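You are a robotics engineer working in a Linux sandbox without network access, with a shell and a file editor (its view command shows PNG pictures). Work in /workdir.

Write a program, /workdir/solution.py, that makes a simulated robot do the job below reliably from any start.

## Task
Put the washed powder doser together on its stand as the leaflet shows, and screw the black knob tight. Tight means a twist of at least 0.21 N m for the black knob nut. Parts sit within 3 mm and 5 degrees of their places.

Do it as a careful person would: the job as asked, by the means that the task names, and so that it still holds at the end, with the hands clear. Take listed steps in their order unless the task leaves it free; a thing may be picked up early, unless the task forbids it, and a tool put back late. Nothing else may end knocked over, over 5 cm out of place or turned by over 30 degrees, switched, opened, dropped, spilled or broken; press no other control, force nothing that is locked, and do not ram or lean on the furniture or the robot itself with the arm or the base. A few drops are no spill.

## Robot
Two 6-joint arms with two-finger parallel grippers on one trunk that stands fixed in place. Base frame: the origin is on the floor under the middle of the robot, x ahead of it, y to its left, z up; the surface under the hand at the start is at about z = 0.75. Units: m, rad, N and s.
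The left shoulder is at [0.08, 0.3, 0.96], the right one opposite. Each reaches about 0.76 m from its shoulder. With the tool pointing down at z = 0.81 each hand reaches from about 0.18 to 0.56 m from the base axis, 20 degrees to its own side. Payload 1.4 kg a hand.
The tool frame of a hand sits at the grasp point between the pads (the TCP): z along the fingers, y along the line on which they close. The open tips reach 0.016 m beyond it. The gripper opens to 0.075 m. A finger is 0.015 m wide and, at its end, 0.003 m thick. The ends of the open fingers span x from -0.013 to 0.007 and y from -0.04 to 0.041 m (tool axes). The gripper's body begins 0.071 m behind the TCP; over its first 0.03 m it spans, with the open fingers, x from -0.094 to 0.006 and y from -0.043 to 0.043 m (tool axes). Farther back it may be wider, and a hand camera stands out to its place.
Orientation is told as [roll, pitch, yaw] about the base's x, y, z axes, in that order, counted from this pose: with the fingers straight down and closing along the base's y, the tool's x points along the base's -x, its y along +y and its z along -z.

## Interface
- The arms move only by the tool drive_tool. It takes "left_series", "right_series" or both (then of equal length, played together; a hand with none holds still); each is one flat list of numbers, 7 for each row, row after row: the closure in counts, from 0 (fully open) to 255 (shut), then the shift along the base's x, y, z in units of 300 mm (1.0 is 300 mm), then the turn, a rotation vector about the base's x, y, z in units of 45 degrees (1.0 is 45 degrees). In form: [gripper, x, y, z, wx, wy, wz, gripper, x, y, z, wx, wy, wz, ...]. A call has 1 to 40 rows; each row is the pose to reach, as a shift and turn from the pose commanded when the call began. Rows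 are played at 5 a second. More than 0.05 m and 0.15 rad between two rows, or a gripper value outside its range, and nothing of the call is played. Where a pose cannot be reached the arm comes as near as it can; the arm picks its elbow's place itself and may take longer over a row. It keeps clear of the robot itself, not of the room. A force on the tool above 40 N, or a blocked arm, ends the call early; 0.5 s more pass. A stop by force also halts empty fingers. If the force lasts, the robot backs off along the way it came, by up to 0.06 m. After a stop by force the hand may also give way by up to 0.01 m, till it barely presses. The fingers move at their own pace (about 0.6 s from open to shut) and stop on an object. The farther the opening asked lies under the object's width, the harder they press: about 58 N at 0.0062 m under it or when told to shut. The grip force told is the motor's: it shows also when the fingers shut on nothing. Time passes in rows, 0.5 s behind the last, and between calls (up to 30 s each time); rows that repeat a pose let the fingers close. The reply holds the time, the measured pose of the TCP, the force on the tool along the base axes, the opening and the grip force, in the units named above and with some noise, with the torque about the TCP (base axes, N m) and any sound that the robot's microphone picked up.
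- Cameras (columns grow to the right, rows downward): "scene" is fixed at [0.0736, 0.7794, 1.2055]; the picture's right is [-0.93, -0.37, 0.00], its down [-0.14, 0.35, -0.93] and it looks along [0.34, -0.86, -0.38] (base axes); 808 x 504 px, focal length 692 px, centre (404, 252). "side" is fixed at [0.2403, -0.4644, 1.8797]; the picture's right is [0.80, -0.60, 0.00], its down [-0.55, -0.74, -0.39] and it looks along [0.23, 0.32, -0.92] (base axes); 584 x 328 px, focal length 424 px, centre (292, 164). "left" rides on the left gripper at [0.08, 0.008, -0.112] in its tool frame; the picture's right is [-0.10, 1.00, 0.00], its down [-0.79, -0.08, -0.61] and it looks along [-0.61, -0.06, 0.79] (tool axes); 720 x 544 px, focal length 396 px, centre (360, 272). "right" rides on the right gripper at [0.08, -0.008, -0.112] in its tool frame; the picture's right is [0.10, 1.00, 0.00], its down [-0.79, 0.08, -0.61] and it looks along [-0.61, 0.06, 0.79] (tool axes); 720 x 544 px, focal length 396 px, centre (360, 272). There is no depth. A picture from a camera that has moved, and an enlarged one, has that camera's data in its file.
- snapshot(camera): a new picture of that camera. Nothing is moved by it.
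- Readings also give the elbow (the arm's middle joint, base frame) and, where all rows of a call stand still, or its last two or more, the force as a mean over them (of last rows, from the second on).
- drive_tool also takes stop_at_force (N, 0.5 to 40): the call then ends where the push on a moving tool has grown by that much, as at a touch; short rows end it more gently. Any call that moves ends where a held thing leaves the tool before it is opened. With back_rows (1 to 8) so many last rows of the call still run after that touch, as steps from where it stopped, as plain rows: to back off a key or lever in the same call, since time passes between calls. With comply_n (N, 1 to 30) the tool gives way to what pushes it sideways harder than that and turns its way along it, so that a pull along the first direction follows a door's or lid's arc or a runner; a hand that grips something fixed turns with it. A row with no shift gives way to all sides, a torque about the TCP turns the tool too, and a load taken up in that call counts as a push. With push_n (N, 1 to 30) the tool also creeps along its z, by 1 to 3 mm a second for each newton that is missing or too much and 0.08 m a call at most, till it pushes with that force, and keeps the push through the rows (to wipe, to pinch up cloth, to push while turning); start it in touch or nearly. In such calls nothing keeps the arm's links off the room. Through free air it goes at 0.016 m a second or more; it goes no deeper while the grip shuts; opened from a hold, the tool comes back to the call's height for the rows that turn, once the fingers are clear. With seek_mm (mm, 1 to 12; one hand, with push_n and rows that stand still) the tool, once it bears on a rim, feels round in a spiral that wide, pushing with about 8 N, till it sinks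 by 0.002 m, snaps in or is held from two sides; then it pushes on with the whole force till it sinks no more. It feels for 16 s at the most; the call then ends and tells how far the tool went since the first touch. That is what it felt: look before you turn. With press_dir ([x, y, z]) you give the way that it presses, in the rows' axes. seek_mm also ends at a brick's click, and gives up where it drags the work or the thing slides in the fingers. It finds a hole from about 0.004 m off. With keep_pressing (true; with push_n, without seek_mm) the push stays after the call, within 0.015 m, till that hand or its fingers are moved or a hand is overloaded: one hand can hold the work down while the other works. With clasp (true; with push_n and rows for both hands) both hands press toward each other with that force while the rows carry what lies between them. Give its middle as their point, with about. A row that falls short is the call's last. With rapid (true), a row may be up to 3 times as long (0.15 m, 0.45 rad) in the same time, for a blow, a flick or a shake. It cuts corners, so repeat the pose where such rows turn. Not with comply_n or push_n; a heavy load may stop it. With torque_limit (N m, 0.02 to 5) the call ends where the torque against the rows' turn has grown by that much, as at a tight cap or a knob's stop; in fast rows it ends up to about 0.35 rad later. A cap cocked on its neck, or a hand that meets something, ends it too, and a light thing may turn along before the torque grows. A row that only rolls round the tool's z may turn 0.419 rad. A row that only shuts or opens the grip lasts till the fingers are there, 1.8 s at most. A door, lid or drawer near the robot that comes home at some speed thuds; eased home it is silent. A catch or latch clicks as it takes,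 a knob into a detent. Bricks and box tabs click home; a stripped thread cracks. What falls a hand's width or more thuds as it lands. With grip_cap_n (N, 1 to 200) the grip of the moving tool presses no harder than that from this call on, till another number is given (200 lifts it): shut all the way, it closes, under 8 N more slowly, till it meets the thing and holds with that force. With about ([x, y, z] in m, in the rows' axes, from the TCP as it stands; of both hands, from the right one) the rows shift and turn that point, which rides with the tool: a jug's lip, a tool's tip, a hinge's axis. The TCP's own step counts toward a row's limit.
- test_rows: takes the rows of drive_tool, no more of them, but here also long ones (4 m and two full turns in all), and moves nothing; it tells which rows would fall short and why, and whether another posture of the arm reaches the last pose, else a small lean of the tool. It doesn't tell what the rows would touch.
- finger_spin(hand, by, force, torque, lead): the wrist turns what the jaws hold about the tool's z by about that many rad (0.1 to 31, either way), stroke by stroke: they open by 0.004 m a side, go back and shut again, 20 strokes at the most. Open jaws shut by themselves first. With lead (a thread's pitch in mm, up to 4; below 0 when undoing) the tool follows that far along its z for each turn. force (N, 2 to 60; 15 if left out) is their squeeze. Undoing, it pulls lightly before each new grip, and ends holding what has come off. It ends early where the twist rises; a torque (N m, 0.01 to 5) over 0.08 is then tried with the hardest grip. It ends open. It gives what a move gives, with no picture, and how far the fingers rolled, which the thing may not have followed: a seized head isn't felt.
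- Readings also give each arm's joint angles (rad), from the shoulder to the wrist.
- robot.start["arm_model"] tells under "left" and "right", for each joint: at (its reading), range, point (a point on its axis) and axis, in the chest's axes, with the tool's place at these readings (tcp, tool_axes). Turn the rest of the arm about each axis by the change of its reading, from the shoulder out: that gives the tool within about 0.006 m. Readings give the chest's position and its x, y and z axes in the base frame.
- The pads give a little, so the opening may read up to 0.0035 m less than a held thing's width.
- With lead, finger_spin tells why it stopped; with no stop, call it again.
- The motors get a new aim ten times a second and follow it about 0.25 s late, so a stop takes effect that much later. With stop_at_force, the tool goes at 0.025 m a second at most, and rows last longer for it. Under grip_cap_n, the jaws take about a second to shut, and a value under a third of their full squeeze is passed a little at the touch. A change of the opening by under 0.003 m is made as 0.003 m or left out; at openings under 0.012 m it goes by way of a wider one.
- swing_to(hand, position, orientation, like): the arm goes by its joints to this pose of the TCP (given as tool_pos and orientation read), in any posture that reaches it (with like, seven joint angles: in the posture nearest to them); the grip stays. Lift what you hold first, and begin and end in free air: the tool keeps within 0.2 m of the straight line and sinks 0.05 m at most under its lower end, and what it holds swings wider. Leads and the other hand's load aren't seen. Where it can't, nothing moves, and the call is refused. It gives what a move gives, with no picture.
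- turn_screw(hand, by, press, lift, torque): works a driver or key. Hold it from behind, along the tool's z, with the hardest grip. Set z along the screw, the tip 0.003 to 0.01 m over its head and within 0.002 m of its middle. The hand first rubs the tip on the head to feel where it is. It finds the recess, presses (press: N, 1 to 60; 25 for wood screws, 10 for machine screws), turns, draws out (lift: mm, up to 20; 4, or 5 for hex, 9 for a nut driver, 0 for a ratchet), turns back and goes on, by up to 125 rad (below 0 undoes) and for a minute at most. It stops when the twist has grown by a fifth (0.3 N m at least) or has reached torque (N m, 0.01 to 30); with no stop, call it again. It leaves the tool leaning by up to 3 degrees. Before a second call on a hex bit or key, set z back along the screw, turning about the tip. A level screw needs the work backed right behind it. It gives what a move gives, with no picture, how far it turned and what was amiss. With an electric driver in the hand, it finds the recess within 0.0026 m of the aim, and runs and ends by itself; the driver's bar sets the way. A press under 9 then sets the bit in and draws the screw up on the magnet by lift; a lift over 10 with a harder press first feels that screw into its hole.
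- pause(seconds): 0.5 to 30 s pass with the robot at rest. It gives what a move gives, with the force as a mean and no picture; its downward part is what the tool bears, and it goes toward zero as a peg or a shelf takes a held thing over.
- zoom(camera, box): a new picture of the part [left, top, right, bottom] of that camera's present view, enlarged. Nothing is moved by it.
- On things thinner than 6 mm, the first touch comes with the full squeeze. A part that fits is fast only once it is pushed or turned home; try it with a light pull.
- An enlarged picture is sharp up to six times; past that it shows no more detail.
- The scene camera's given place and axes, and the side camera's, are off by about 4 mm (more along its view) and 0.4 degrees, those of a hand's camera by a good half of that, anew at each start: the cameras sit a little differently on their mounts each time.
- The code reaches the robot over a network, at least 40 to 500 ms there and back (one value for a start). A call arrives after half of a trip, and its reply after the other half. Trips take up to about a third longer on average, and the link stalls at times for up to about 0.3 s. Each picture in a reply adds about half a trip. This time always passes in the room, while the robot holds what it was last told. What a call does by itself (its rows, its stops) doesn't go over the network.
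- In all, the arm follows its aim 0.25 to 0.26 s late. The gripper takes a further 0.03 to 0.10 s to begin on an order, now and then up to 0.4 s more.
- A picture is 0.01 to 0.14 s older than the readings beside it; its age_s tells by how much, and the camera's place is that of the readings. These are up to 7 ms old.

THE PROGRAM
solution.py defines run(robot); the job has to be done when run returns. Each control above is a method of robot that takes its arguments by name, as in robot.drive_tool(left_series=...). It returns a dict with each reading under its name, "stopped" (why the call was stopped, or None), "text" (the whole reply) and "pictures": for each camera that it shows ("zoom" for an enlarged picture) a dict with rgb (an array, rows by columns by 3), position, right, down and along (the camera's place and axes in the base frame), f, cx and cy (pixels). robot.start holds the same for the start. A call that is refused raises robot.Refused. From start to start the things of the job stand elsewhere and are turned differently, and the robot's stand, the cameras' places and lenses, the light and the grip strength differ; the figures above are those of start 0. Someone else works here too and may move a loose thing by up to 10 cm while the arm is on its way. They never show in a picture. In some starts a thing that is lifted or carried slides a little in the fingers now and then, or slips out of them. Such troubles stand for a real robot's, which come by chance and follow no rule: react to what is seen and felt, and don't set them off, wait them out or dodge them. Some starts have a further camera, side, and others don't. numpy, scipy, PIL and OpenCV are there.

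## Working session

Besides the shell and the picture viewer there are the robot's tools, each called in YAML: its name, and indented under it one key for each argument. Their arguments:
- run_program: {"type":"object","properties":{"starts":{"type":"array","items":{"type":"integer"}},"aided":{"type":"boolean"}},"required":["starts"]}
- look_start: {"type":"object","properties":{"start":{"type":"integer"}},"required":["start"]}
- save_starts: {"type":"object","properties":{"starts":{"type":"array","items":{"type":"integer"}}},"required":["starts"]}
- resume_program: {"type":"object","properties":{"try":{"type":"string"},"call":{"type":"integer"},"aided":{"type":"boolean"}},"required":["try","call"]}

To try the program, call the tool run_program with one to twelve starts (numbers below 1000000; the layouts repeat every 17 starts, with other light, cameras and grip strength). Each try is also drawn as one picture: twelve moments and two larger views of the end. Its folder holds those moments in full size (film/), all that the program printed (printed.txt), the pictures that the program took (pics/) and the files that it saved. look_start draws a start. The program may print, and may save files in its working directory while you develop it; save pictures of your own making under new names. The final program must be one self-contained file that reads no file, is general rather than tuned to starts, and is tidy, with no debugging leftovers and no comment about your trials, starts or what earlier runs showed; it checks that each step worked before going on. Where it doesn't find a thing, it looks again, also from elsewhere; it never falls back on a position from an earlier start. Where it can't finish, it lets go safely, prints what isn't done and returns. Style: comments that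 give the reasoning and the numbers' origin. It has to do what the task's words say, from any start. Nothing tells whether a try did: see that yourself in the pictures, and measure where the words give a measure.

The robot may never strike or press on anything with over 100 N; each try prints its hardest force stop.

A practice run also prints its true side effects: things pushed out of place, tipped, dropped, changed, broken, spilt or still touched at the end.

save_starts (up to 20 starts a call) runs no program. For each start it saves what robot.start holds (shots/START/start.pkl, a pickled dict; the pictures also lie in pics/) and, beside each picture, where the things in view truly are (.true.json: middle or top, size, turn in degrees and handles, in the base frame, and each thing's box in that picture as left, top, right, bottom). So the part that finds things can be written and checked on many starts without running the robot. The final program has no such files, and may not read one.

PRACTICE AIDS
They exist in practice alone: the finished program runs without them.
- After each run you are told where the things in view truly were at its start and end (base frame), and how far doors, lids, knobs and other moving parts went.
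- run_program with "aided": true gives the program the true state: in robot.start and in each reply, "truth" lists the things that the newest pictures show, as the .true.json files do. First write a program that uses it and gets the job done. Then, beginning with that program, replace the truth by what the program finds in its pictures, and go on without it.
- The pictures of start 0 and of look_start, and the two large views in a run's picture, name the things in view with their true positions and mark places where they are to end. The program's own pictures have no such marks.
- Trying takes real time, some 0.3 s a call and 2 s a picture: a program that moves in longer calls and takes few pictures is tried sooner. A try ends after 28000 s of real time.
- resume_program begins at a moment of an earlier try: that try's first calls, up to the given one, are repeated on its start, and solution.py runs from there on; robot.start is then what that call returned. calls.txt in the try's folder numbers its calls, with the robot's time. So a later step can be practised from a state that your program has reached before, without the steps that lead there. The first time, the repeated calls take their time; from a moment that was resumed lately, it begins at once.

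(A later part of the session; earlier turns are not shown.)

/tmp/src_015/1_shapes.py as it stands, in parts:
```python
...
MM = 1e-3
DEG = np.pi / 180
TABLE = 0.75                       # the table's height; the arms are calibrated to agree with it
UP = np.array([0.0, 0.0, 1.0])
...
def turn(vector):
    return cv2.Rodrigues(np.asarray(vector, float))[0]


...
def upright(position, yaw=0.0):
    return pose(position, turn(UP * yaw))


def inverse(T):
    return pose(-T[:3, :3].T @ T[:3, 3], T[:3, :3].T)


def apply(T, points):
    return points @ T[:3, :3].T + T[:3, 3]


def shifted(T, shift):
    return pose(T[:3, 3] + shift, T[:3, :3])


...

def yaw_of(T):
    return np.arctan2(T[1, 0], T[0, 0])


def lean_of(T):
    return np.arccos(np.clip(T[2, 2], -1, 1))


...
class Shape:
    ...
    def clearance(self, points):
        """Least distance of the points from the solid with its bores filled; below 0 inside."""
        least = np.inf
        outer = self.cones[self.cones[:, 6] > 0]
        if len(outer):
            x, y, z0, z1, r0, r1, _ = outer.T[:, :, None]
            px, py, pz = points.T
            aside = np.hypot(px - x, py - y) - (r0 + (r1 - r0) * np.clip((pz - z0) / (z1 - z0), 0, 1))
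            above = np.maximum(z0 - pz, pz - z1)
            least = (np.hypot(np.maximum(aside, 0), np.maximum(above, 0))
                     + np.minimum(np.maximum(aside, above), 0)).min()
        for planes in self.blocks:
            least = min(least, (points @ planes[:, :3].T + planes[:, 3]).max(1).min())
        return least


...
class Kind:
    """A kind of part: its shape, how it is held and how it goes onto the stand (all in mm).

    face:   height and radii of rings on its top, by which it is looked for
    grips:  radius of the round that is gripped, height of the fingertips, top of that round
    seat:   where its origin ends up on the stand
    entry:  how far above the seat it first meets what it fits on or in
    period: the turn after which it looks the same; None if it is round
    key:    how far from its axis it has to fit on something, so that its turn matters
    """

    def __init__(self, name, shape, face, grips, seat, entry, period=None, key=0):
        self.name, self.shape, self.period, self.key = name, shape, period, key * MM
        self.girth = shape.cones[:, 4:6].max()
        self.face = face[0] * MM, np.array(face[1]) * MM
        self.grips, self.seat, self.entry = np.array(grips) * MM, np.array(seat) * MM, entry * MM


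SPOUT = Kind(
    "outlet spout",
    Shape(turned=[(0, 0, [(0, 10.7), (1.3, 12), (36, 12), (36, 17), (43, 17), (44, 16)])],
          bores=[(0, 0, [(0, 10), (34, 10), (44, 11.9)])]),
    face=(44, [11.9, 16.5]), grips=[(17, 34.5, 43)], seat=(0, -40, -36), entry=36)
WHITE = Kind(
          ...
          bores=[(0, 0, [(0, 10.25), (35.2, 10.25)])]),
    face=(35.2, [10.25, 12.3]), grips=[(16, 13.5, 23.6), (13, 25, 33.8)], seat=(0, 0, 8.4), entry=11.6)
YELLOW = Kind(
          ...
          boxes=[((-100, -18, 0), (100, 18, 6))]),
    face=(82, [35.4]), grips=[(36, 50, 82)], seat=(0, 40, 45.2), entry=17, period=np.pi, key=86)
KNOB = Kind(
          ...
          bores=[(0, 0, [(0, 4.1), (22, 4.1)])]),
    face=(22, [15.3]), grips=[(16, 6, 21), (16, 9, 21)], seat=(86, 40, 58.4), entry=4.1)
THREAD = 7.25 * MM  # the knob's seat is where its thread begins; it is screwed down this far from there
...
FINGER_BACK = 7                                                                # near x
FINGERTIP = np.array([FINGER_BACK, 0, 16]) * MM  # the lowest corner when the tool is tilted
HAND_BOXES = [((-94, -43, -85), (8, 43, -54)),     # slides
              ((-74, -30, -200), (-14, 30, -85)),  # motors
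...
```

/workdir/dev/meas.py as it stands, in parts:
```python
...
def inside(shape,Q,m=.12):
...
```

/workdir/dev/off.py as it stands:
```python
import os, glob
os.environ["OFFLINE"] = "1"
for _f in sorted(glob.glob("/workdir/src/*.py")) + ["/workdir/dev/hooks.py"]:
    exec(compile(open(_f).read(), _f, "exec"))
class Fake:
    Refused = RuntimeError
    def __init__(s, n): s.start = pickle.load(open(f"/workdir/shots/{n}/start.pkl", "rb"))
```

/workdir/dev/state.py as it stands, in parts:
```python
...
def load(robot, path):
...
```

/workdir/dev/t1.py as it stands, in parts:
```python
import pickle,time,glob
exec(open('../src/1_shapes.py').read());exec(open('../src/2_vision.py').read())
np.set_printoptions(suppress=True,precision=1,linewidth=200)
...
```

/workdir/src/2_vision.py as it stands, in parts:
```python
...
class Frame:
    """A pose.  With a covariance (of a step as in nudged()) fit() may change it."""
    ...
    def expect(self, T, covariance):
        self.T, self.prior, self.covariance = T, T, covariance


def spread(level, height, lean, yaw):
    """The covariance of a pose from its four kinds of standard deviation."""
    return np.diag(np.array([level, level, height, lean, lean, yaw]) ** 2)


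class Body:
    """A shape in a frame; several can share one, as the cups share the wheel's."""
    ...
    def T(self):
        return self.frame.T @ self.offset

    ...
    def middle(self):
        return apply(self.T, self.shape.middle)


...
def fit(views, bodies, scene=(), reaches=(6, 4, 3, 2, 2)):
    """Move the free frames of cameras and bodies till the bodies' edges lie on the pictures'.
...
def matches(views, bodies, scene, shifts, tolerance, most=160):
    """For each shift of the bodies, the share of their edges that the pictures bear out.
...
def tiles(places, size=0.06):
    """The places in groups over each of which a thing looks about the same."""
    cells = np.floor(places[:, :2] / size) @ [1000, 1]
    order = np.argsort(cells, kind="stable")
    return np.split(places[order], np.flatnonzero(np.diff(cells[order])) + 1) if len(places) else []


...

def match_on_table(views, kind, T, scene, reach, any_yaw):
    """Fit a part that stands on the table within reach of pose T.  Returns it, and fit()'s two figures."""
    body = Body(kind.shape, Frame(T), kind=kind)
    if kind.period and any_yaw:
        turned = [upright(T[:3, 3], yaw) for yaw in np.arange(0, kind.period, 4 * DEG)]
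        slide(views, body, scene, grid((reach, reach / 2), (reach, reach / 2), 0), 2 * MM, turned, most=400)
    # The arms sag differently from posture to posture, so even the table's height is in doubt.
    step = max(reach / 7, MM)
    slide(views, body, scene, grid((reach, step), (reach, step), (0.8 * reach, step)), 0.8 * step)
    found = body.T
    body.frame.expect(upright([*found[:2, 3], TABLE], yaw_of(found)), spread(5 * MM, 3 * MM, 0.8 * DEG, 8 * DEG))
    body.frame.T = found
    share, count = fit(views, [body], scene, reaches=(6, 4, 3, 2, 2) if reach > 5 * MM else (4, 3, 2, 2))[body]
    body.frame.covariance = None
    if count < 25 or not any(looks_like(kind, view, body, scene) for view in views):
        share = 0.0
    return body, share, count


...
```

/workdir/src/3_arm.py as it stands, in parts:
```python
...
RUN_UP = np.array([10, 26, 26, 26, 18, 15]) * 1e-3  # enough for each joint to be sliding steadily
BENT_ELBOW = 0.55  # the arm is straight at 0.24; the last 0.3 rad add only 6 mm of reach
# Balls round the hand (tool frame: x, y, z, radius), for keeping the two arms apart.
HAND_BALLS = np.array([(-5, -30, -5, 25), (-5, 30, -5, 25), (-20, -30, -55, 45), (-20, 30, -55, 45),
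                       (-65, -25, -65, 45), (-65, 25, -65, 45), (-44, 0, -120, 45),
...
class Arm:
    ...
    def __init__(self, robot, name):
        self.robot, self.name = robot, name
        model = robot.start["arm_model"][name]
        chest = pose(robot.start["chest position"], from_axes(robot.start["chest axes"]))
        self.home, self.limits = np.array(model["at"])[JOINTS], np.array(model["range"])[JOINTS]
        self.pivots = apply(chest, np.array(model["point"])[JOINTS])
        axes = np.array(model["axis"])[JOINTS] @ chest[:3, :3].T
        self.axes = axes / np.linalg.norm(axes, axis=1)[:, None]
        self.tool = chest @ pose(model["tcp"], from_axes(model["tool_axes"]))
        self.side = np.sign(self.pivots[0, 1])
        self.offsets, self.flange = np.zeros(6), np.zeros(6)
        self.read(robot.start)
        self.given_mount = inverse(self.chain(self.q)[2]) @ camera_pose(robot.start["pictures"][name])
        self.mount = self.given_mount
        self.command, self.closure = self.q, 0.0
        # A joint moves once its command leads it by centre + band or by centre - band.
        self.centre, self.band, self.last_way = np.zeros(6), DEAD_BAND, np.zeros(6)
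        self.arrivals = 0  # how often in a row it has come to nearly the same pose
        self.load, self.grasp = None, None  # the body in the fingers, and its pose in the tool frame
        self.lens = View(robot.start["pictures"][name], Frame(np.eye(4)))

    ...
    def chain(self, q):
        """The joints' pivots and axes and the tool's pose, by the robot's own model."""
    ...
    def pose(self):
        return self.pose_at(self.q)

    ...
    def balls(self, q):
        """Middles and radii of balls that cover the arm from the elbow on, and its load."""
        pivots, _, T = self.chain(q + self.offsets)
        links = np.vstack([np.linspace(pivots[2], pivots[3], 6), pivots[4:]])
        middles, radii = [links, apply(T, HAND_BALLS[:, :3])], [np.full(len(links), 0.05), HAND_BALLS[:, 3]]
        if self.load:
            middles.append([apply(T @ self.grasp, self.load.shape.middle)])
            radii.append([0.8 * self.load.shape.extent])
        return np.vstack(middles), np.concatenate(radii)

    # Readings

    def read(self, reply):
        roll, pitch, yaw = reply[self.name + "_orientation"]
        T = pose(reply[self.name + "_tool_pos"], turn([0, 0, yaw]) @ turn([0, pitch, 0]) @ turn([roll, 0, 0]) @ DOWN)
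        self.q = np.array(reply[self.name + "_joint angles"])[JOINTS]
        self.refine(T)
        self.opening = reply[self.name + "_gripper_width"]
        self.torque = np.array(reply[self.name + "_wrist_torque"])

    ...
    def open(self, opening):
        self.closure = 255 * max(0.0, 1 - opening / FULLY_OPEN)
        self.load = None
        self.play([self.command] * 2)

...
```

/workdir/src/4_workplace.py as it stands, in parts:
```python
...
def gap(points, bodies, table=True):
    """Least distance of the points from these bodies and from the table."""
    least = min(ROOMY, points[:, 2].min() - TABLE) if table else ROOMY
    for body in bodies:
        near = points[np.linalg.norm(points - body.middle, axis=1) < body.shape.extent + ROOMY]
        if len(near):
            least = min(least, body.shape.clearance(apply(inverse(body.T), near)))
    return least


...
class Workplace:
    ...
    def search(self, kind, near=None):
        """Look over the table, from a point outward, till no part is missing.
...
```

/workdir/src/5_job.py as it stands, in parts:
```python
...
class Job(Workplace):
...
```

```bash
cd /workdir/dev && cat > t14.py <<'E'
exec(open('off.py').read()); import re
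job=Job(Fake(0)); arm=job.arms[1]
out=pickle.load(open('../runs/017_start0/body.pkl','rb'))
np.set_printoptions(precision=2)
print(arm.pivots, arm.limits)
rows=[]
for b,o,t,qs,Ts,text in out:
    m=re.search(r'\(row (\d+): ([^;]*); short by ([\d.]+) m',text)
    if not m: 
        q=qs[-1][1]; print(b,o,t,'ok down to',round(qs[-1][0],3), np.round(q,2)); continue
    k=int(m.group(1))-1
    r,q=qs[k]; piv,_,T=arm.chain(q)
    sh=arm.pivots[0]
    print(b,o,t,'k',k,'r %.3f'%r,m.group(2)[-12:],m.group(3),np.round(q,2),'wrist r %.3f z %.3f'%(np.linalg.norm((piv[3]-sh)[:2]),piv[3][2]),'x tcp %.2f wrist %.2f'%(T[0,3],piv[3][0]))
E
python3 t14.py | awk 'NR<14 || NR%2==0'
```

```text
[[ 0.06 -0.30  0.92]
 [ 0.08 -0.30  0.96]
 [ 0.20 -0.30  1.20]
 [ 0.44 -0.30  1.13]
 [ 0.48 -0.30  1.05]
 [ 0.44 -0.30  1.02]] [[-2.58  3.02]
 [-1.54  2.06]
 [ 0.03  3.05]
 [-1.54  1.54]
 [ 0.03  3.11]
 [-2.06  2.06]]
-50 -90 -30 k 14 r 0.210 robot's body 0.011 [-1.40  0.50  2.40  0.52  1.12  0.98] wrist r 0.263 z 0.968 x tcp 0.20 wrist 0.11
-50 -90 0 k 13 r 0.225 robot's body 0.007 [-1.07  0.22  2.52  0.40  1.57  1.38] wrist r 0.229 z 1.015 x tcp 0.20 wrist 0.17
-50 -90 25 k 13 r 0.225 robot's body 0.007 [-0.74  0.22  2.51  0.48  2.00  1.72] wrist r 0.232 z 1.018 x tcp 0.20 wrist 0.23
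-50 -45 -30 k 14 r 0.165 robot's body 0.012 [-1.20  0.60  2.24  0.78  1.35  0.40] wrist r 0.299 z 0.963 x tcp 0.17 wrist 0.17
-50 -45 25 k 14 r 0.210 robot's body 0.017 [-0.76  0.03  2.76  0.07  1.91  0.85] wrist r 0.169 z 1.015 x tcp 0.20 wrist 0.18
-50 -45 60 k 12 r 0.240 robot's body 0.012 [-0.36  0.31  2.90 -0.50  2.56  1.06] wrist r 0.145 z 0.963 x tcp 0.21 wrist 0.20
-50 0 0 k 17 r 0.165 robot's body 0.01 [-0.87  0.16  2.60  0.38  1.57 -0.00] wrist r 0.209 z 1.015 x tcp 0.17 wrist 0.19
-50 0 45 k 7 r 0.315 robot's body 0.012 [-0.87  0.28  2.77 -0.69  1.57 -0.00] wrist r 0.176 z 0.976 x tcp 0.26 wrist 0.17
-50 45 -30 k 16 r 0.135 robot's body 0.017 [-0.50  0.54  2.37  0.72  1.77 -0.36] wrist r 0.271 z 0.962 x tcp 0.15 wrist 0.30
-50 45 25 k 14 r 0.210 robot's body 0.004 [-0.99  0.03  2.76  0.07  1.23 -0.85] wrist r 0.169 z 1.015 x tcp 0.20 wrist 0.15
-50 45 60 k 12 r 0.240 robot's body 0.005 [-1.38  0.31  2.90 -0.50  0.58 -1.06] wrist r 0.145 z 0.963 x tcp 0.21 wrist 0.09
-50 90 0 k 13 r 0.225 robot's body 0.007 [-0.68  0.22  2.52  0.40  1.57 -1.38] wrist r 0.229 z 1.015 x tcp 0.20 wrist 0.24
-50 90 45 ok down to 0.27 [-1.18  0.50  2.20  0.73  0.83 -2.00]
-10 -90 0 k 16 r 0.180 robot's body 0.005 [-0.41  0.08  2.69  0.36  1.57  1.33] wrist r 0.185 z 1.015 x tcp 0.24 wrist 0.23
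-10 -90 45 ok down to 0.27 [0.14 0.50 2.20 0.73 2.31 2.00]
-10 -45 0 k 18 r 0.150 robot's body 0.01 [-0.35  0.08  2.70  0.36  1.57  0.61] wrist r 0.184 z 1.015 x tcp 0.21 wrist 0.23
-10 -45 45 k 14 r 0.210 robot's body 0.006 [ 0.21  0.05  2.92 -0.19  2.28  1.04] wrist r 0.134 z 0.993 x tcp 0.27 wrist 0.19
-10 0 -30 ok down to 0.12 [-0.17  0.56  2.33  0.77  1.57 -0.00]
-10 0 25 k 12 r 0.240 robot's body 0.012 [-0.17  0.08  2.73 -0.10  1.57 -0.00] wrist r 0.178 z 1.011 x tcp 0.30 wrist 0.24
-10 0 60 ok down to 0.315 [-0.17  0.56  2.95 -1.41  1.57 -0.00]
-10 45 0 k 19 r 0.135 robot's body 0.013 [ 0.01  0.03  2.76  0.36  1.57 -0.60] wrist r 0.169 z 1.015 x tcp 0.19 wrist 0.23
-10 45 45 k 13 r 0.225 robot's body 0.014 [-0.53  0.09  2.87 -0.22  0.87 -1.00] wrist r 0.147 z 0.992 x tcp 0.28 wrist 0.19
-10 90 -30 k 18 r 0.150 robot's body 0.016 [ 0.51  0.42  2.59  0.48  1.97 -0.82] wrist r 0.218 z 0.967 x tcp 0.21 wrist 0.25
-10 90 25 k 17 r 0.165 robot's body 0.01 [-0.36  0.03  2.73  0.46  1.14 -1.77] wrist r 0.174 z 1.018 x tcp 0.22 wrist 0.22
30 -90 -30 k 17 r 0.165 robot's body 0.005 [-0.11  0.43  2.55  0.49  1.16  0.87] wrist r 0.229 z 0.967 x tcp 0.20 wrist 0.29
30 -90 25 k 14 r 0.210 robot's body 0.013 [0.67 0.17 2.56 0.47 2.00 1.73] wrist r 0.217 z 1.018 x tcp 0.24 wrist 0.23
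30 -45 -30 k 17 r 0.120 robot's body 0.011 [0.13 0.51 2.43 0.69 1.38 0.34] wrist r 0.258 z 0.962 x tcp 0.16 wrist 0.32
30 -45 25 k 10 r 0.270 robot's body 0.014 [0.61 0.22 2.52 0.11 1.90 0.82] wrist r 0.228 z 1.015 x tcp 0.29 wrist 0.25
30 -45 60 k 10 r 0.270 robot's body 0.006 [ 0.96  0.36  2.81 -0.56  2.52  0.95] wrist r 0.165 z 0.960 x tcp 0.29 wrist 0.15
30 0 0 k 18 r 0.150 robot's body 0.013 [ 0.52  0.11  2.66  0.37  1.57 -0.00] wrist r 0.194 z 1.015 x tcp 0.19 wrist 0.23
30 0 45 k 10 r 0.270 robot's body 0.01 [ 0.52  0.18  2.95 -0.77  1.57 -0.00] wrist r 0.131 z 0.976 x tcp 0.29 wrist 0.17
30 45 -30 k 13 r 0.180 robot's body 0.005 [ 0.84  0.63  2.17  0.81  1.80 -0.42] wrist r 0.313 z 0.963 x tcp 0.22 wrist 0.27
30 45 25 k 15 r 0.195 robot's body 0.005 [ 0.40 -0.03  2.81  0.08  1.23 -0.86] wrist r 0.154 z 1.015 x tcp 0.23 wrist 0.20
30 45 60 k 15 r 0.195 robot's body 0.012 [-0.15  0.23  2.98 -0.26  0.53 -1.34] wrist r 0.124 z 0.969 x tcp 0.23 wrist 0.18
30 90 0 k 13 r 0.225 robot's body 0.012 [ 0.72  0.22  2.52  0.40  1.57 -1.38] wrist r 0.229 z 1.015 x tcp 0.25 wrist 0.23
30 90 45 ok down to 0.27 [ 0.21  0.50  2.20  0.73  0.83 -2.00]
60 -90 0 k 10 r 0.270 robot's body 0.012 [0.89 0.35 2.33 0.46 1.57 1.41] wrist r 0.273 z 1.015 x tcp 0.20 wrist 0.23
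60 -90 45 k 0 r 0.420 robot's body 0.12 [1.25 0.90 1.45 1.00 2.34 1.85] wrist r 0.443 z 0.996 x tcp 0.27 wrist 0.20
60 -45 0 k 12 r 0.240 robot's body 0.013 [0.93 0.35 2.33 0.46 1.57 0.67] wrist r 0.273 z 1.015 x tcp 0.18 wrist 0.22
60 -45 45 k 0 r 0.420 robot's body 0.125 [ 1.22  0.58  2.10 -0.07  2.19  0.78] wrist r 0.327 z 0.988 x tcp 0.27 wrist 0.17
60 0 -30 k 3 r 0.285 robot's body 0.01 [ 1.05  0.97  1.46  1.23  1.57 -0.00] wrist r 0.443 z 0.961 x tcp 0.20 wrist 0.28
60 0 25 k 5 r 0.345 robot's body 0.005 [ 1.05  0.39  2.29  0.02  1.57 -0.00] wrist r 0.283 z 1.011 x tcp 0.23 wrist 0.20
60 0 60 k 4 r 0.360 robot's body 0.012 [ 1.05  0.55  2.77 -1.22  1.57 -0.00] wrist r 0.174 z 0.933 x tcp 0.24 wrist 0.15
60 45 0 k 4 r 0.360 robot's body 0.018 [ 1.13  0.69  1.75  0.70  1.57 -0.71] wrist r 0.392 z 1.015 x tcp 0.24 wrist 0.23
60 45 45 k 7 r 0.315 robot's body 0.017 [ 0.81  0.33  2.55 -0.22  0.92 -0.86] wrist r 0.227 z 0.989 x tcp 0.22 wrist 0.22
60 90 -30 k 0 r 0.420 robot's body 0.053 [ 1.33  0.97  1.42  0.91  2.07 -1.25] wrist r 0.449 z 0.970 x tcp 0.27 wrist 0.17
60 90 25 k 4 r 0.360 robot's body 0.006 [ 0.96  0.60  1.90  0.68  1.14 -1.66] wrist r 0.364 z 1.018 x tcp 0.24 wrist 0.27
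```

```bash
cd /workdir/dev && cat > t14.py <<'E'
exec(open('off.py').read()); import re
job=Job(Fake(0)); arm=job.arms[1]
out=pickle.load(open('../runs/017_start0/body.pkl','rb'))
good,bad=[],[]
def feat(q):
    m,r=arm.balls(q); m,r=m[3:],r[3:]
    k=(m[:,0]-r).argmin()
    d=np.linalg.norm((m-arm.pivots[0])[:,:2],axis=1)-r
    return (m[:,0]-r).min(), m[k,1], m[k,2], k, d.min(), m[d.argmin(),2], d.argmin(), q[2]
for b,o,t,qs,Ts,text in out:
    m=re.search(r'\(row (\d+): ([^;]*); short by ([\d.]+) m',text)
    k=int(m.group(1))-1 if m else len(qs)
    good+=[(b,o,t,*feat(q)) for r,q in qs[:k]]
    if m and float(m.group(3))<0.03: bad.append((b,o,t,*feat(qs[k][1])))
bad=np.array(bad); good=np.array(good)
np.set_printoptions(precision=3)
print(bad[np.argsort(-bad[:,3])][:22]); print(bad[np.argsort(-bad[:,7])][:12])
print(np.percentile(bad[:,3],[0,10,50,90,100]))
for X in (.12,.13,.14,.15,.16):
  for D in (0,.09,.1,.11,.12,.13):
    print(X,D,'bad passed',((bad[:,3]>X)&(bad[:,7]>D)).sum(),'of',len(bad),'good refused',(~((good[:,3]>X)&(good[:,7]>D))).sum(),'of',len(good))
E
python3 t14.py
```

```text
[[ 30.000  90.000  25.000   0.156  -0.242   1.099   0.000   0.107   1.099   0.000   2.564]
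 [ 60.000  90.000  25.000   0.155   0.006   0.861  10.000   0.236   1.082   0.000   1.897]
 [ 30.000 -90.000 -30.000   0.154  -0.271   0.813   7.000   0.097   0.813   7.000   2.550]
 [ 60.000   0.000 -30.000   0.154   0.001   0.813   8.000   0.244   0.922  13.000   1.460]
 [ 30.000  45.000 -30.000   0.154  -0.159   0.813   8.000   0.141   0.777   6.000   2.175]
 [-10.000 -90.000 -30.000   0.152  -0.414   0.799   9.000   0.112   0.813   7.000   2.503]
 [-10.000 -45.000 -30.000   0.147  -0.346   0.777   5.000   0.096   0.777   5.000   2.366]
 [ 60.000   0.000   0.000   0.147  -0.101   0.896  13.000   0.202   0.896  13.000   1.926]
 [ 60.000  90.000   0.000   0.147   0.007   1.068   0.000   0.286   1.068   0.000   1.571]
 [-50.000  90.000 -30.000   0.146  -0.422   0.777   6.000   0.126   0.813   8.000   2.453]
 [ 60.000  45.000 -30.000   0.146   0.084   1.001   0.000   0.335   0.777   6.000   0.989]
 [ 60.000  90.000  45.000   0.145  -0.075   0.867  10.000   0.203   1.072   0.000   2.140]
 [ 60.000  45.000  60.000   0.145  -0.190   1.054   0.000   0.124   1.054   0.000   2.665]
 [ 60.000  45.000   0.000   0.144  -0.019   1.075   0.000   0.261   1.075   0.000   1.748]
 [ 30.000 -45.000  25.000   0.142  -0.132   0.849  13.000   0.118   1.096   0.000   2.523]
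 [-10.000  90.000 -30.000   0.141  -0.276   0.813   8.000   0.083   0.813   8.000   2.595]
 [ 60.000 -90.000 -30.000   0.141  -0.085   0.922  13.000   0.170   0.813   7.000   2.293]
 [ 60.000  45.000  25.000   0.140  -0.105   1.089   0.000   0.184   1.089   0.000   2.200]
 [-10.000  45.000 -30.000   0.140  -0.328   0.922  13.000   0.082   0.777   6.000   2.425]
 [ 30.000  90.000 -30.000   0.139  -0.102   1.055   0.000   0.170   0.813   8.000   2.292]
 [ 30.000   0.000 -30.000   0.138  -0.239   0.922  13.000   0.094   0.922  13.000   2.267]
 [ 30.000  90.000   0.000   0.137  -0.189   1.096   0.000   0.119   1.096   0.000   2.518]]
[[ 60.000  45.000 -30.000   0.146   0.084   1.001   0.000   0.335   0.777   6.000   0.989]
 [ 60.000  90.000   0.000   0.147   0.007   1.068   0.000   0.286   1.068   0.000   1.571]
 [ 60.000  45.000   0.000   0.144  -0.019   1.075   0.000   0.261   1.075   0.000   1.748]
 [ 60.000   0.000 -30.000   0.154   0.001   0.813   8.000   0.244   0.922  13.000   1.460]
 [ 60.000  90.000  25.000   0.155   0.006   0.861  10.000   0.236   1.082   0.000   1.897]
 [ 60.000  90.000  45.000   0.145  -0.075   0.867  10.000   0.203   1.072   0.000   2.140]
 [ 60.000   0.000   0.000   0.147  -0.101   0.896  13.000   0.202   0.896  13.000   1.926]
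 [ 60.000  45.000  25.000   0.140  -0.105   1.089   0.000   0.184   1.089   0.000   2.200]
 [ 60.000 -45.000 -30.000   0.124  -0.121   0.922  13.000   0.170   0.777   5.000   2.039]
 [ 30.000  90.000 -30.000   0.139  -0.102   1.055   0.000   0.170   0.813   8.000   2.292]
 [ 60.000 -90.000 -30.000   0.141  -0.085   0.922  13.000   0.170   0.813   7.000   2.293]
 [ 60.000   0.000  25.000   0.119  -0.111   1.088   0.000   0.168   1.088   0.000   2.290]]
[0.032 0.080 0.119 0.147 0.156]
0.12 0 bad passed 36 of 75 good refused 115 of 1051
0.12 0.09 bad passed 25 of 75 good refused 145 of 1051
0.12 0.1 bad passed 22 of 75 good refused 173 of 1051
0.12 0.11 bad passed 19 of 75 good refused 199 of 1051
0.12 0.12 bad passed 16 of 75 good refused 236 of 1051
0.12 0.13 bad passed 12 of 75 good refused 267 of 1051
0.13 0 bad passed 27 of 75 good refused 157 of 1051
0.13 0.09 bad passed 23 of 75 good refused 173 of 1051
0.13 0.1 bad passed 20 of 75 good refused 198 of 1051
0.13 0.11 bad passed 17 of 75 good refused 224 of 1051
0.13 0.12 bad passed 14 of 75 good refused 258 of 1051
0.13 0.13 bad passed 11 of 75 good refused 284 of 1051
0.14 0 bad passed 18 of 75 good refused 208 of 1051
0.14 0.09 bad passed 17 of 75 good refused 211 of 1051
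0.14 0.1 bad passed 15 of 75 good refused 231 of 1051
0.14 0.11 bad passed 14 of 75 good refused 254 of 1051
0.14 0.12 bad passed 12 of 75 good refused 288 of 1051
0.14 0.13 bad passed 10 of 75 good refused 312 of 1051
0.15 0 bad passed 6 of 75 good refused 268 of 1051
0.15 0.09 bad passed 6 of 75 good refused 268 of 1051
0.15 0.1 bad passed 5 of 75 good refused 279 of 1051
0.15 0.11 bad passed 4 of 75 good refused 297 of 1051
0.15 0.12 bad passed 3 of 75 good refused 326 of 1051
0.15 0.13 bad passed 3 of 75 good refused 350 of 1051
0.16 0 bad passed 0 of 75 good refused 337 of 1051
0.16 0.09 bad passed 0 of 75 good refused 337 of 1051
0.16 0.1 bad passed 0 of 75 good refused 337 of 1051
0.16 0.11 bad passed 0 of 75 good refused 345 of 1051
0.16 0.12 bad passed 0 of 75 good refused 368 of 1051
0.16 0.13 bad passed 0 of 75 good refused 390 of 1051
```

```bash
cd /workdir && grep -h "out of reach" runs/01[3-6]_start*/log.txt | sed -E 's/^\[([0-9]+) [0-9]+s\]   drive (left|right) ([0-9]+) t=[0-9]+ (\[[^]]*\]).*approached as far as the arm can: (.*)/\1 \2 \3 \4 \5/' | grep -v "\[ 2[89][0-9]\.. -4[56]" | cut -c1-190 | head -40; grep -c "out of reach" runs/01[3-6]_start*/log.txt | tr '\n' ' '
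```

```text
255 right 13 [ 157.3 -347.3  963.5] row 2 (row 2: the arm would meet the robot's body; short by 0.004 m and 0.0 rad)
261 right 6 [ 275.0 -451.1  802.7] row 3 (row 3: the arm would meet the robot's body; short by 0.003 m and 0.0 rad)
275 right 12 [ 172.5 -373.1  945.6] row 2 (row 2: the arm would meet the robot's body; short by 0.008 m and 0.017 rad)
281 right 6 [ 278.0 -450.0  800.3] row 3 (row 3: the arm would meet the robot's body; short by 0.004 m and 0.0 rad)
292 right 11 [ 235.7 -417.2  890.8] row 4 (row 4: the arm would meet the robot's body; short by 0.011 m and 0.07 rad)
runs/013_start1/log.txt:0 runs/013_start2/log.txt:0 runs/013_start3/log.txt:0 runs/013_start4/log.txt:0 runs/013_start5/log.txt:0 runs/013_start7/log.txt:0 runs/014_start4/log.txt:0 runs/015_start10/log.txt:0 runs/015_start11/log.txt:0 runs/015_start12/log.txt:0 runs/015_start13/log.txt:0 runs/015_start14/log.txt:0 runs/015_start15/log.txt:0 runs/015_start16/log.txt:0 runs/015_start19/log.txt:0 runs/015_start20/log.txt:0 runs/015_start6/log.txt:0 runs/015_start8/log.txt:0 runs/015_start9/log.txt:0 runs/016_start10/log.txt:36 runs/016_start11/log.txt:0 runs/016_start12/log.txt:0 runs/016_start13/log.txt:0 runs/016_start16/log.txt:0 runs/016_start8/log.txt:0 
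```

```bash
cd /workdir && for f in runs/01[3-6]_start*/log.txt; do grep -B6 "left the tool" $f | grep "  drive" | awk -v f=$f '{print f, $0}' | sed -E 's/lead \[[^]]*\]//; s/runs\///; s/\/log.txt//; s/F \[[^]]*\] Mz [-0-9.]*//' | cut -c1-250 | tail -20 | grep -B2 "left the tool"; done
```

```text
013_start5 [217 595s]   drive right 7 t=446 [ 621.1 -227.8  780.3] w=40.2    
013_start5 [219 597s]   drive right 3 t=448 [ 623.2 -227.3  782.3] w=27.0    
013_start5 [220 599s]   drive right 7 t=450 [ 624.5 -227.3  817.6] w=8.1   stopped in row 7 (right hand): the held thing left the tool; the commanded pose is now the measured one stopped in row 7 (right hand): the held thing left the tool; the comman
013_start7 [120 396s]   drive left 3 t=271 [379.5 351.1 779.8] w=35.2    
013_start7 [121 398s]   drive left 7 t=273 [374.2 349.9 811.2] w=35.2    
013_start7 [122 402s]   drive left 29 t=278 [457.8 307.5 954.9] w=0.0   stopped in row 15 (left hand): the held thing left the tool; the commanded pose is now the measured one heard: thud | stopped in row 15 (left hand): the held thing left the tool;
015_start14 [50 885s]   drive left 6 t=158 [530.9  18.6 883.1] w=33.0    
015_start14 [51 888s]   drive left 6 t=161 [531.6  19.0 871.3] w=0.0   stopped in row 6 (left hand): the held thing left the tool; the commanded pose is now the measured one stopped in row 6 (left hand): the held thing left the tool; the commanded po
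015_start19 [62 921s]   drive right 7 t=193 [586.6  15.5 781.8] w=37.9    
015_start19 [64 925s]   drive right 3 t=195 [588.7  16.4 783.1] w=23.1    
015_start19 [65 929s]   drive right 7 t=198 [589.5  16.2 815.0] w=0.0   stopped in row 7 (right hand): the held thing left the tool; the commanded pose is now the measured one stopped in row 7 (right hand): the held thing left the tool; the commanded
015_start19 [133 1102s]   drive right 7 t=344 [ 391.4 -256.1  792.6] w=39.3    
015_start19 [135 1106s]   drive right 3 t=346 [ 392.7 -255.9  792.9] w=24.9    
015_start19 [136 1109s]   drive right 7 t=348 [ 395.2 -255.6  833.0] w=0.0   stopped in row 6 (right hand): the held thing left the tool; the commanded pose is now the measured one stopped in row 6 (right hand): the held thing left the tool; the comm
--
015_start19 [239 1440s]   drive right 3 t=538 [ 479.4 -411.8  781.7] w=26.7    
015_start19 [240 1444s]   drive right 7 t=540 [ 472.7 -409.8  808.5] w=26.7    
015_start19 [241 1447s]   drive right 24 t=543 [ 420.3 -396.1  930.7] w=0.0   stopped in row 9 (right hand): the held thing left the tool; the commanded pose is now the measured one heard: thud | stopped in row 9 (right hand): the held thing left the
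016_start12 [99 224s]   drive left 3 t=199 [385.3 349.7 777.4] w=35.3    
016_start12 [100 227s]   drive left 7 t=202 [381.2 347.8 810.1] w=35.3    
016_start12 [101 229s]   drive left 28 t=204 [384.3 349.3 931.0] w=0.0   stopped in row 8 (left hand): the held thing left the tool; the commanded pose is now the measured one heard: thud | stopped in row 8 (left hand): the held thing left the tool; 
016_start13 [105 232s]   drive left 3 t=210 [389.3 360.0 782.4] w=34.9    
016_start13 [106 235s]   drive left 7 t=212 [383.6 358.5 813.8] w=34.9    
016_start13 [107 238s]   drive left 28 t=216 [484.3 289.7 954.8] w=4.4   stopped in row 15 (left hand): the held thing left the tool; the commanded pose is now the measured one heard: thud | stopped in row 15 (left hand): the held thing left the tool
016_start13 [177 394s]   drive left 7 t=357 [ 499.8 -123.6  789.7] w=40.9    
016_start13 [179 397s]   drive left 3 t=359 [ 500.4 -125.0  790.2] w=24.6    
016_start13 [180 399s]   drive left 7 t=361 [ 499.4 -123.8  821.5] w=2.9   stopped in row 7 (left hand): the held thing left the tool; the commanded pose is now the measured one stopped in row 7 (left hand): the held thing left the tool; the commande
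```

```bash
cd /workdir && cp -r src dev/src_016 && python3 - <<'E'
import re
def sub(f, a, b, n=1):
    s=open(f).read(); assert s.count(a)>=1, (f,a); assert n==0 or s.count(a)==n, (f,a,s.count(a)); open(f,'w').write(s.replace(a,b))
f='src/1_shapes.py'
sub(f,'''def yaw_of(T):
    return np.arctan2(T[1, 0], T[0, 0])
''','''def yaw_of(T):
    """The turn about the vertical that is left when the lean is taken out."""
    return np.arctan2(T[1, 0] - T[0, 1], T[0, 0] + T[1, 1])
''')
sub(f,'''        """Least distance of the points from the solid with its bores filled; below 0 inside."""
        least = np.inf
''','''        """Each point's distance from the solid with its bores filled; below 0 inside."""
        least = np.inf
''')
sub(f,'''                     + np.minimum(np.maximum(aside, above), 0)).min()
        for planes in self.blocks:
            least = min(least, (points @ planes[:, :3].T + planes[:, 3]).max(1).min())
''','''                     + np.minimum(np.maximum(aside, above), 0)).min(0)
        for planes in self.blocks:
            least = np.minimum(least, (points @ planes[:, :3].T + planes[:, 3]).max(1))
''')
sub(f,'''    key:    how far from its axis it has to fit on something, so that its turn matters
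    """

    def __init__(self, name, shape, face, grips, seat, entry, period=None, key=0):
        self.name, self.shape, self.period, self.key = name, shape, period, key * MM
''','''    key:    how far from its axis it has to fit on something, so that its turn matters
    rests:  the leans (degrees, about its x) at which its outline lets it lie when it has toppled
    """

    def __init__(self, name, shape, face, grips, seat, entry, period=None, key=0, rests=()):
        self.name, self.shape, self.period, self.key = name, shape, period, key * MM
        self.rests = np.array(rests) * DEG
''')
sub(f,'''        self.grips, self.seat, self.entry = np.array(grips) * MM, np.array(seat) * MM, entry * MM
''','''        self.grips, self.seat, self.entry = np.array(grips) * MM, np.array(seat) * MM, entry * MM

    def resting(self, place, lean=0.0, yaw=0.0):
        """Its pose when it stands or lies with its middle over this place on the table."""
        R = turn(UP * yaw) @ turn([lean, 0, 0])
        return pose(place - R @ self.shape.middle * [1, 1, 0] - UP * (self.shape.points @ R[2]).min(), R)
''')
sub(f,"seat=(0, -40, -36), entry=36)","seat=(0, -40, -36), entry=36, rests=[82, 180])")
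sub(f,"seat=(0, 0, 8.4), entry=11.6)","seat=(0, 0, 8.4), entry=11.6,\n    rests=[90])")
sub(f,"entry=17, period=np.pi, key=86)","entry=17, period=np.pi, key=86,\n    rests=[71, 180])")
sub(f,"seat=(86, 40, 58.4), entry=4.1)","seat=(86, 40, 58.4), entry=4.1, rests=[51, 90, 180])")
sub(f,'''FINGERTIP = np.array([FINGER_BACK, 0, 16]) * MM  # the lowest corner when the tool is tilted
''','')

f='src/2_vision.py'
sub(f,'''def match_on_table(views, kind, T, scene, reach, any_yaw):
    """Fit a part that stands on the table within reach of pose T.  Returns it, and fit()'s two figures."""
    body = Body(kind.shape, Frame(T), kind=kind)
    if kind.period and any_yaw:
        turned = [upright(T[:3, 3], yaw) for yaw in np.arange(0, kind.period, 4 * DEG)]
''','''def likely_poses(views, kind, trials, tolerance):
    """Poses of a part, the likeliest first.  A trial is a turn and places to try for its middle."""
    guesses = []
    for R, places in trials:
        for group in tiles(places, max(0.06, kind.shape.extent)):
            centre = group.mean(0)
            body = Body(kind.shape, Frame(pose(centre - R @ kind.shape.middle, R)))
            scores = matches(views, [body], (), group - centre, tolerance, most=80)
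            guesses.append((scores.max(), shifted(body.T, group[scores.argmax()] - centre)))
    return [T for _, T in sorted(guesses, key=lambda guess: -guess[0])]


def match_part(views, kind, T, scene, reach, any_yaw=False):
    """Fit a loose part that is within reach of pose T.  Returns it, and fit()'s two figures."""
    body = Body(kind.shape, Frame(T), kind=kind)
    if kind.period and any_yaw:
        turned = [T @ upright((0, 0, 0), yaw) for yaw in np.arange(0, kind.period, 4 * DEG)]
''')
sub(f,'''    body.frame.expect(upright([*found[:2, 3], TABLE], yaw_of(found)), spread(5 * MM, 3 * MM, 0.8 * DEG, 8 * DEG))
''','''    if lean_of(T) < 5 * DEG and T[2, 3] < TABLE + 15 * MM:
        body.frame.expect(upright([*found[:2, 3], TABLE], yaw_of(found)), spread(5 * MM, 3 * MM, 0.8 * DEG, 8 * DEG))
    else:
        body.frame.expect(found, spread(5 * MM, 3 * MM, 3 * DEG, 8 * DEG))
''')

f='src/3_arm.py'
sub(f,'''BENT_ELBOW = 0.55  # the arm is straight at 0.24; the last 0.3 rad add only 6 mm of reach
''','''BENT_ELBOW = 0.55  # the arm is straight at 0.24; the last 0.3 rad add only 6 mm of reach
TRUNK = 0.165      # the robot stops short of poses that bring the hand nearer to its chest's plane
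''')
sub(f,'''        self.side = np.sign(self.pivots[0, 1])
''','''        self.side, self.trunk = np.sign(self.pivots[0, 1]), chest[0, 3] + TRUNK
''')
sub(f,'''        return np.vstack(middles), np.concatenate(radii)
''','''        return np.vstack(middles), np.concatenate(radii)

    def meets_trunk(self, q):
        middles, radii = self.balls(q)
        return (middles[3:, 0] - radii[3:]).min() < self.trunk  # the elbow passes over it
''')
f='src/4_workplace.py'
sub(f,"match_on_table","match_part",0)
sub(f,"least = min(least, body.shape.clearance(apply(inverse(body.T), near)))","least = min(least, body.shape.clearance(apply(inverse(body.T), near)).min())")
E
grep -n "FINGERTIP\|match_on_table" src/*.py
```

```text
src/5_job.py:22:    return pose(place + UP * grip[1] - heading(azimuth) * MM - R @ FINGERTIP, R)
src/5_job.py:108:        seen, share, count = match_on_table([view], part.kind, part.T, scene, reach, any_yaw=False)
```

```bash
cd /workdir && diff -r dev/src_016 src | grep -c '^[<>]'; grep -n "def resting\|def likely_poses\|def match_part\|def meets_trunk\|rests=" src/*.py; diff -q dev/src_016/5_job.py src/5_job.py
```

```text
65
src/1_shapes.py:246:    def __init__(self, name, shape, face, grips, seat, entry, period=None, key=0, rests=()):
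src/1_shapes.py:253:    def resting(self, place, lean=0.0, yaw=0.0):
src/1_shapes.py:263:    face=(44, [11.9, 16.5]), grips=[(17, 34.5, 43)], seat=(0, -40, -36), entry=36, rests=[82, 180])
src/1_shapes.py:280:    rests=[90])
src/1_shapes.py:292:    rests=[71, 180])
src/1_shapes.py:297:    face=(22, [15.3]), grips=[(16, 6, 21), (16, 9, 21)], seat=(86, 40, 58.4), entry=4.1, rests=[51, 90, 180])
src/2_vision.py:302:def likely_poses(views, kind, trials, tolerance):
src/2_vision.py:314:def match_part(views, kind, T, scene, reach, any_yaw=False):
src/3_arm.py:119:    def meets_trunk(self, q):
```

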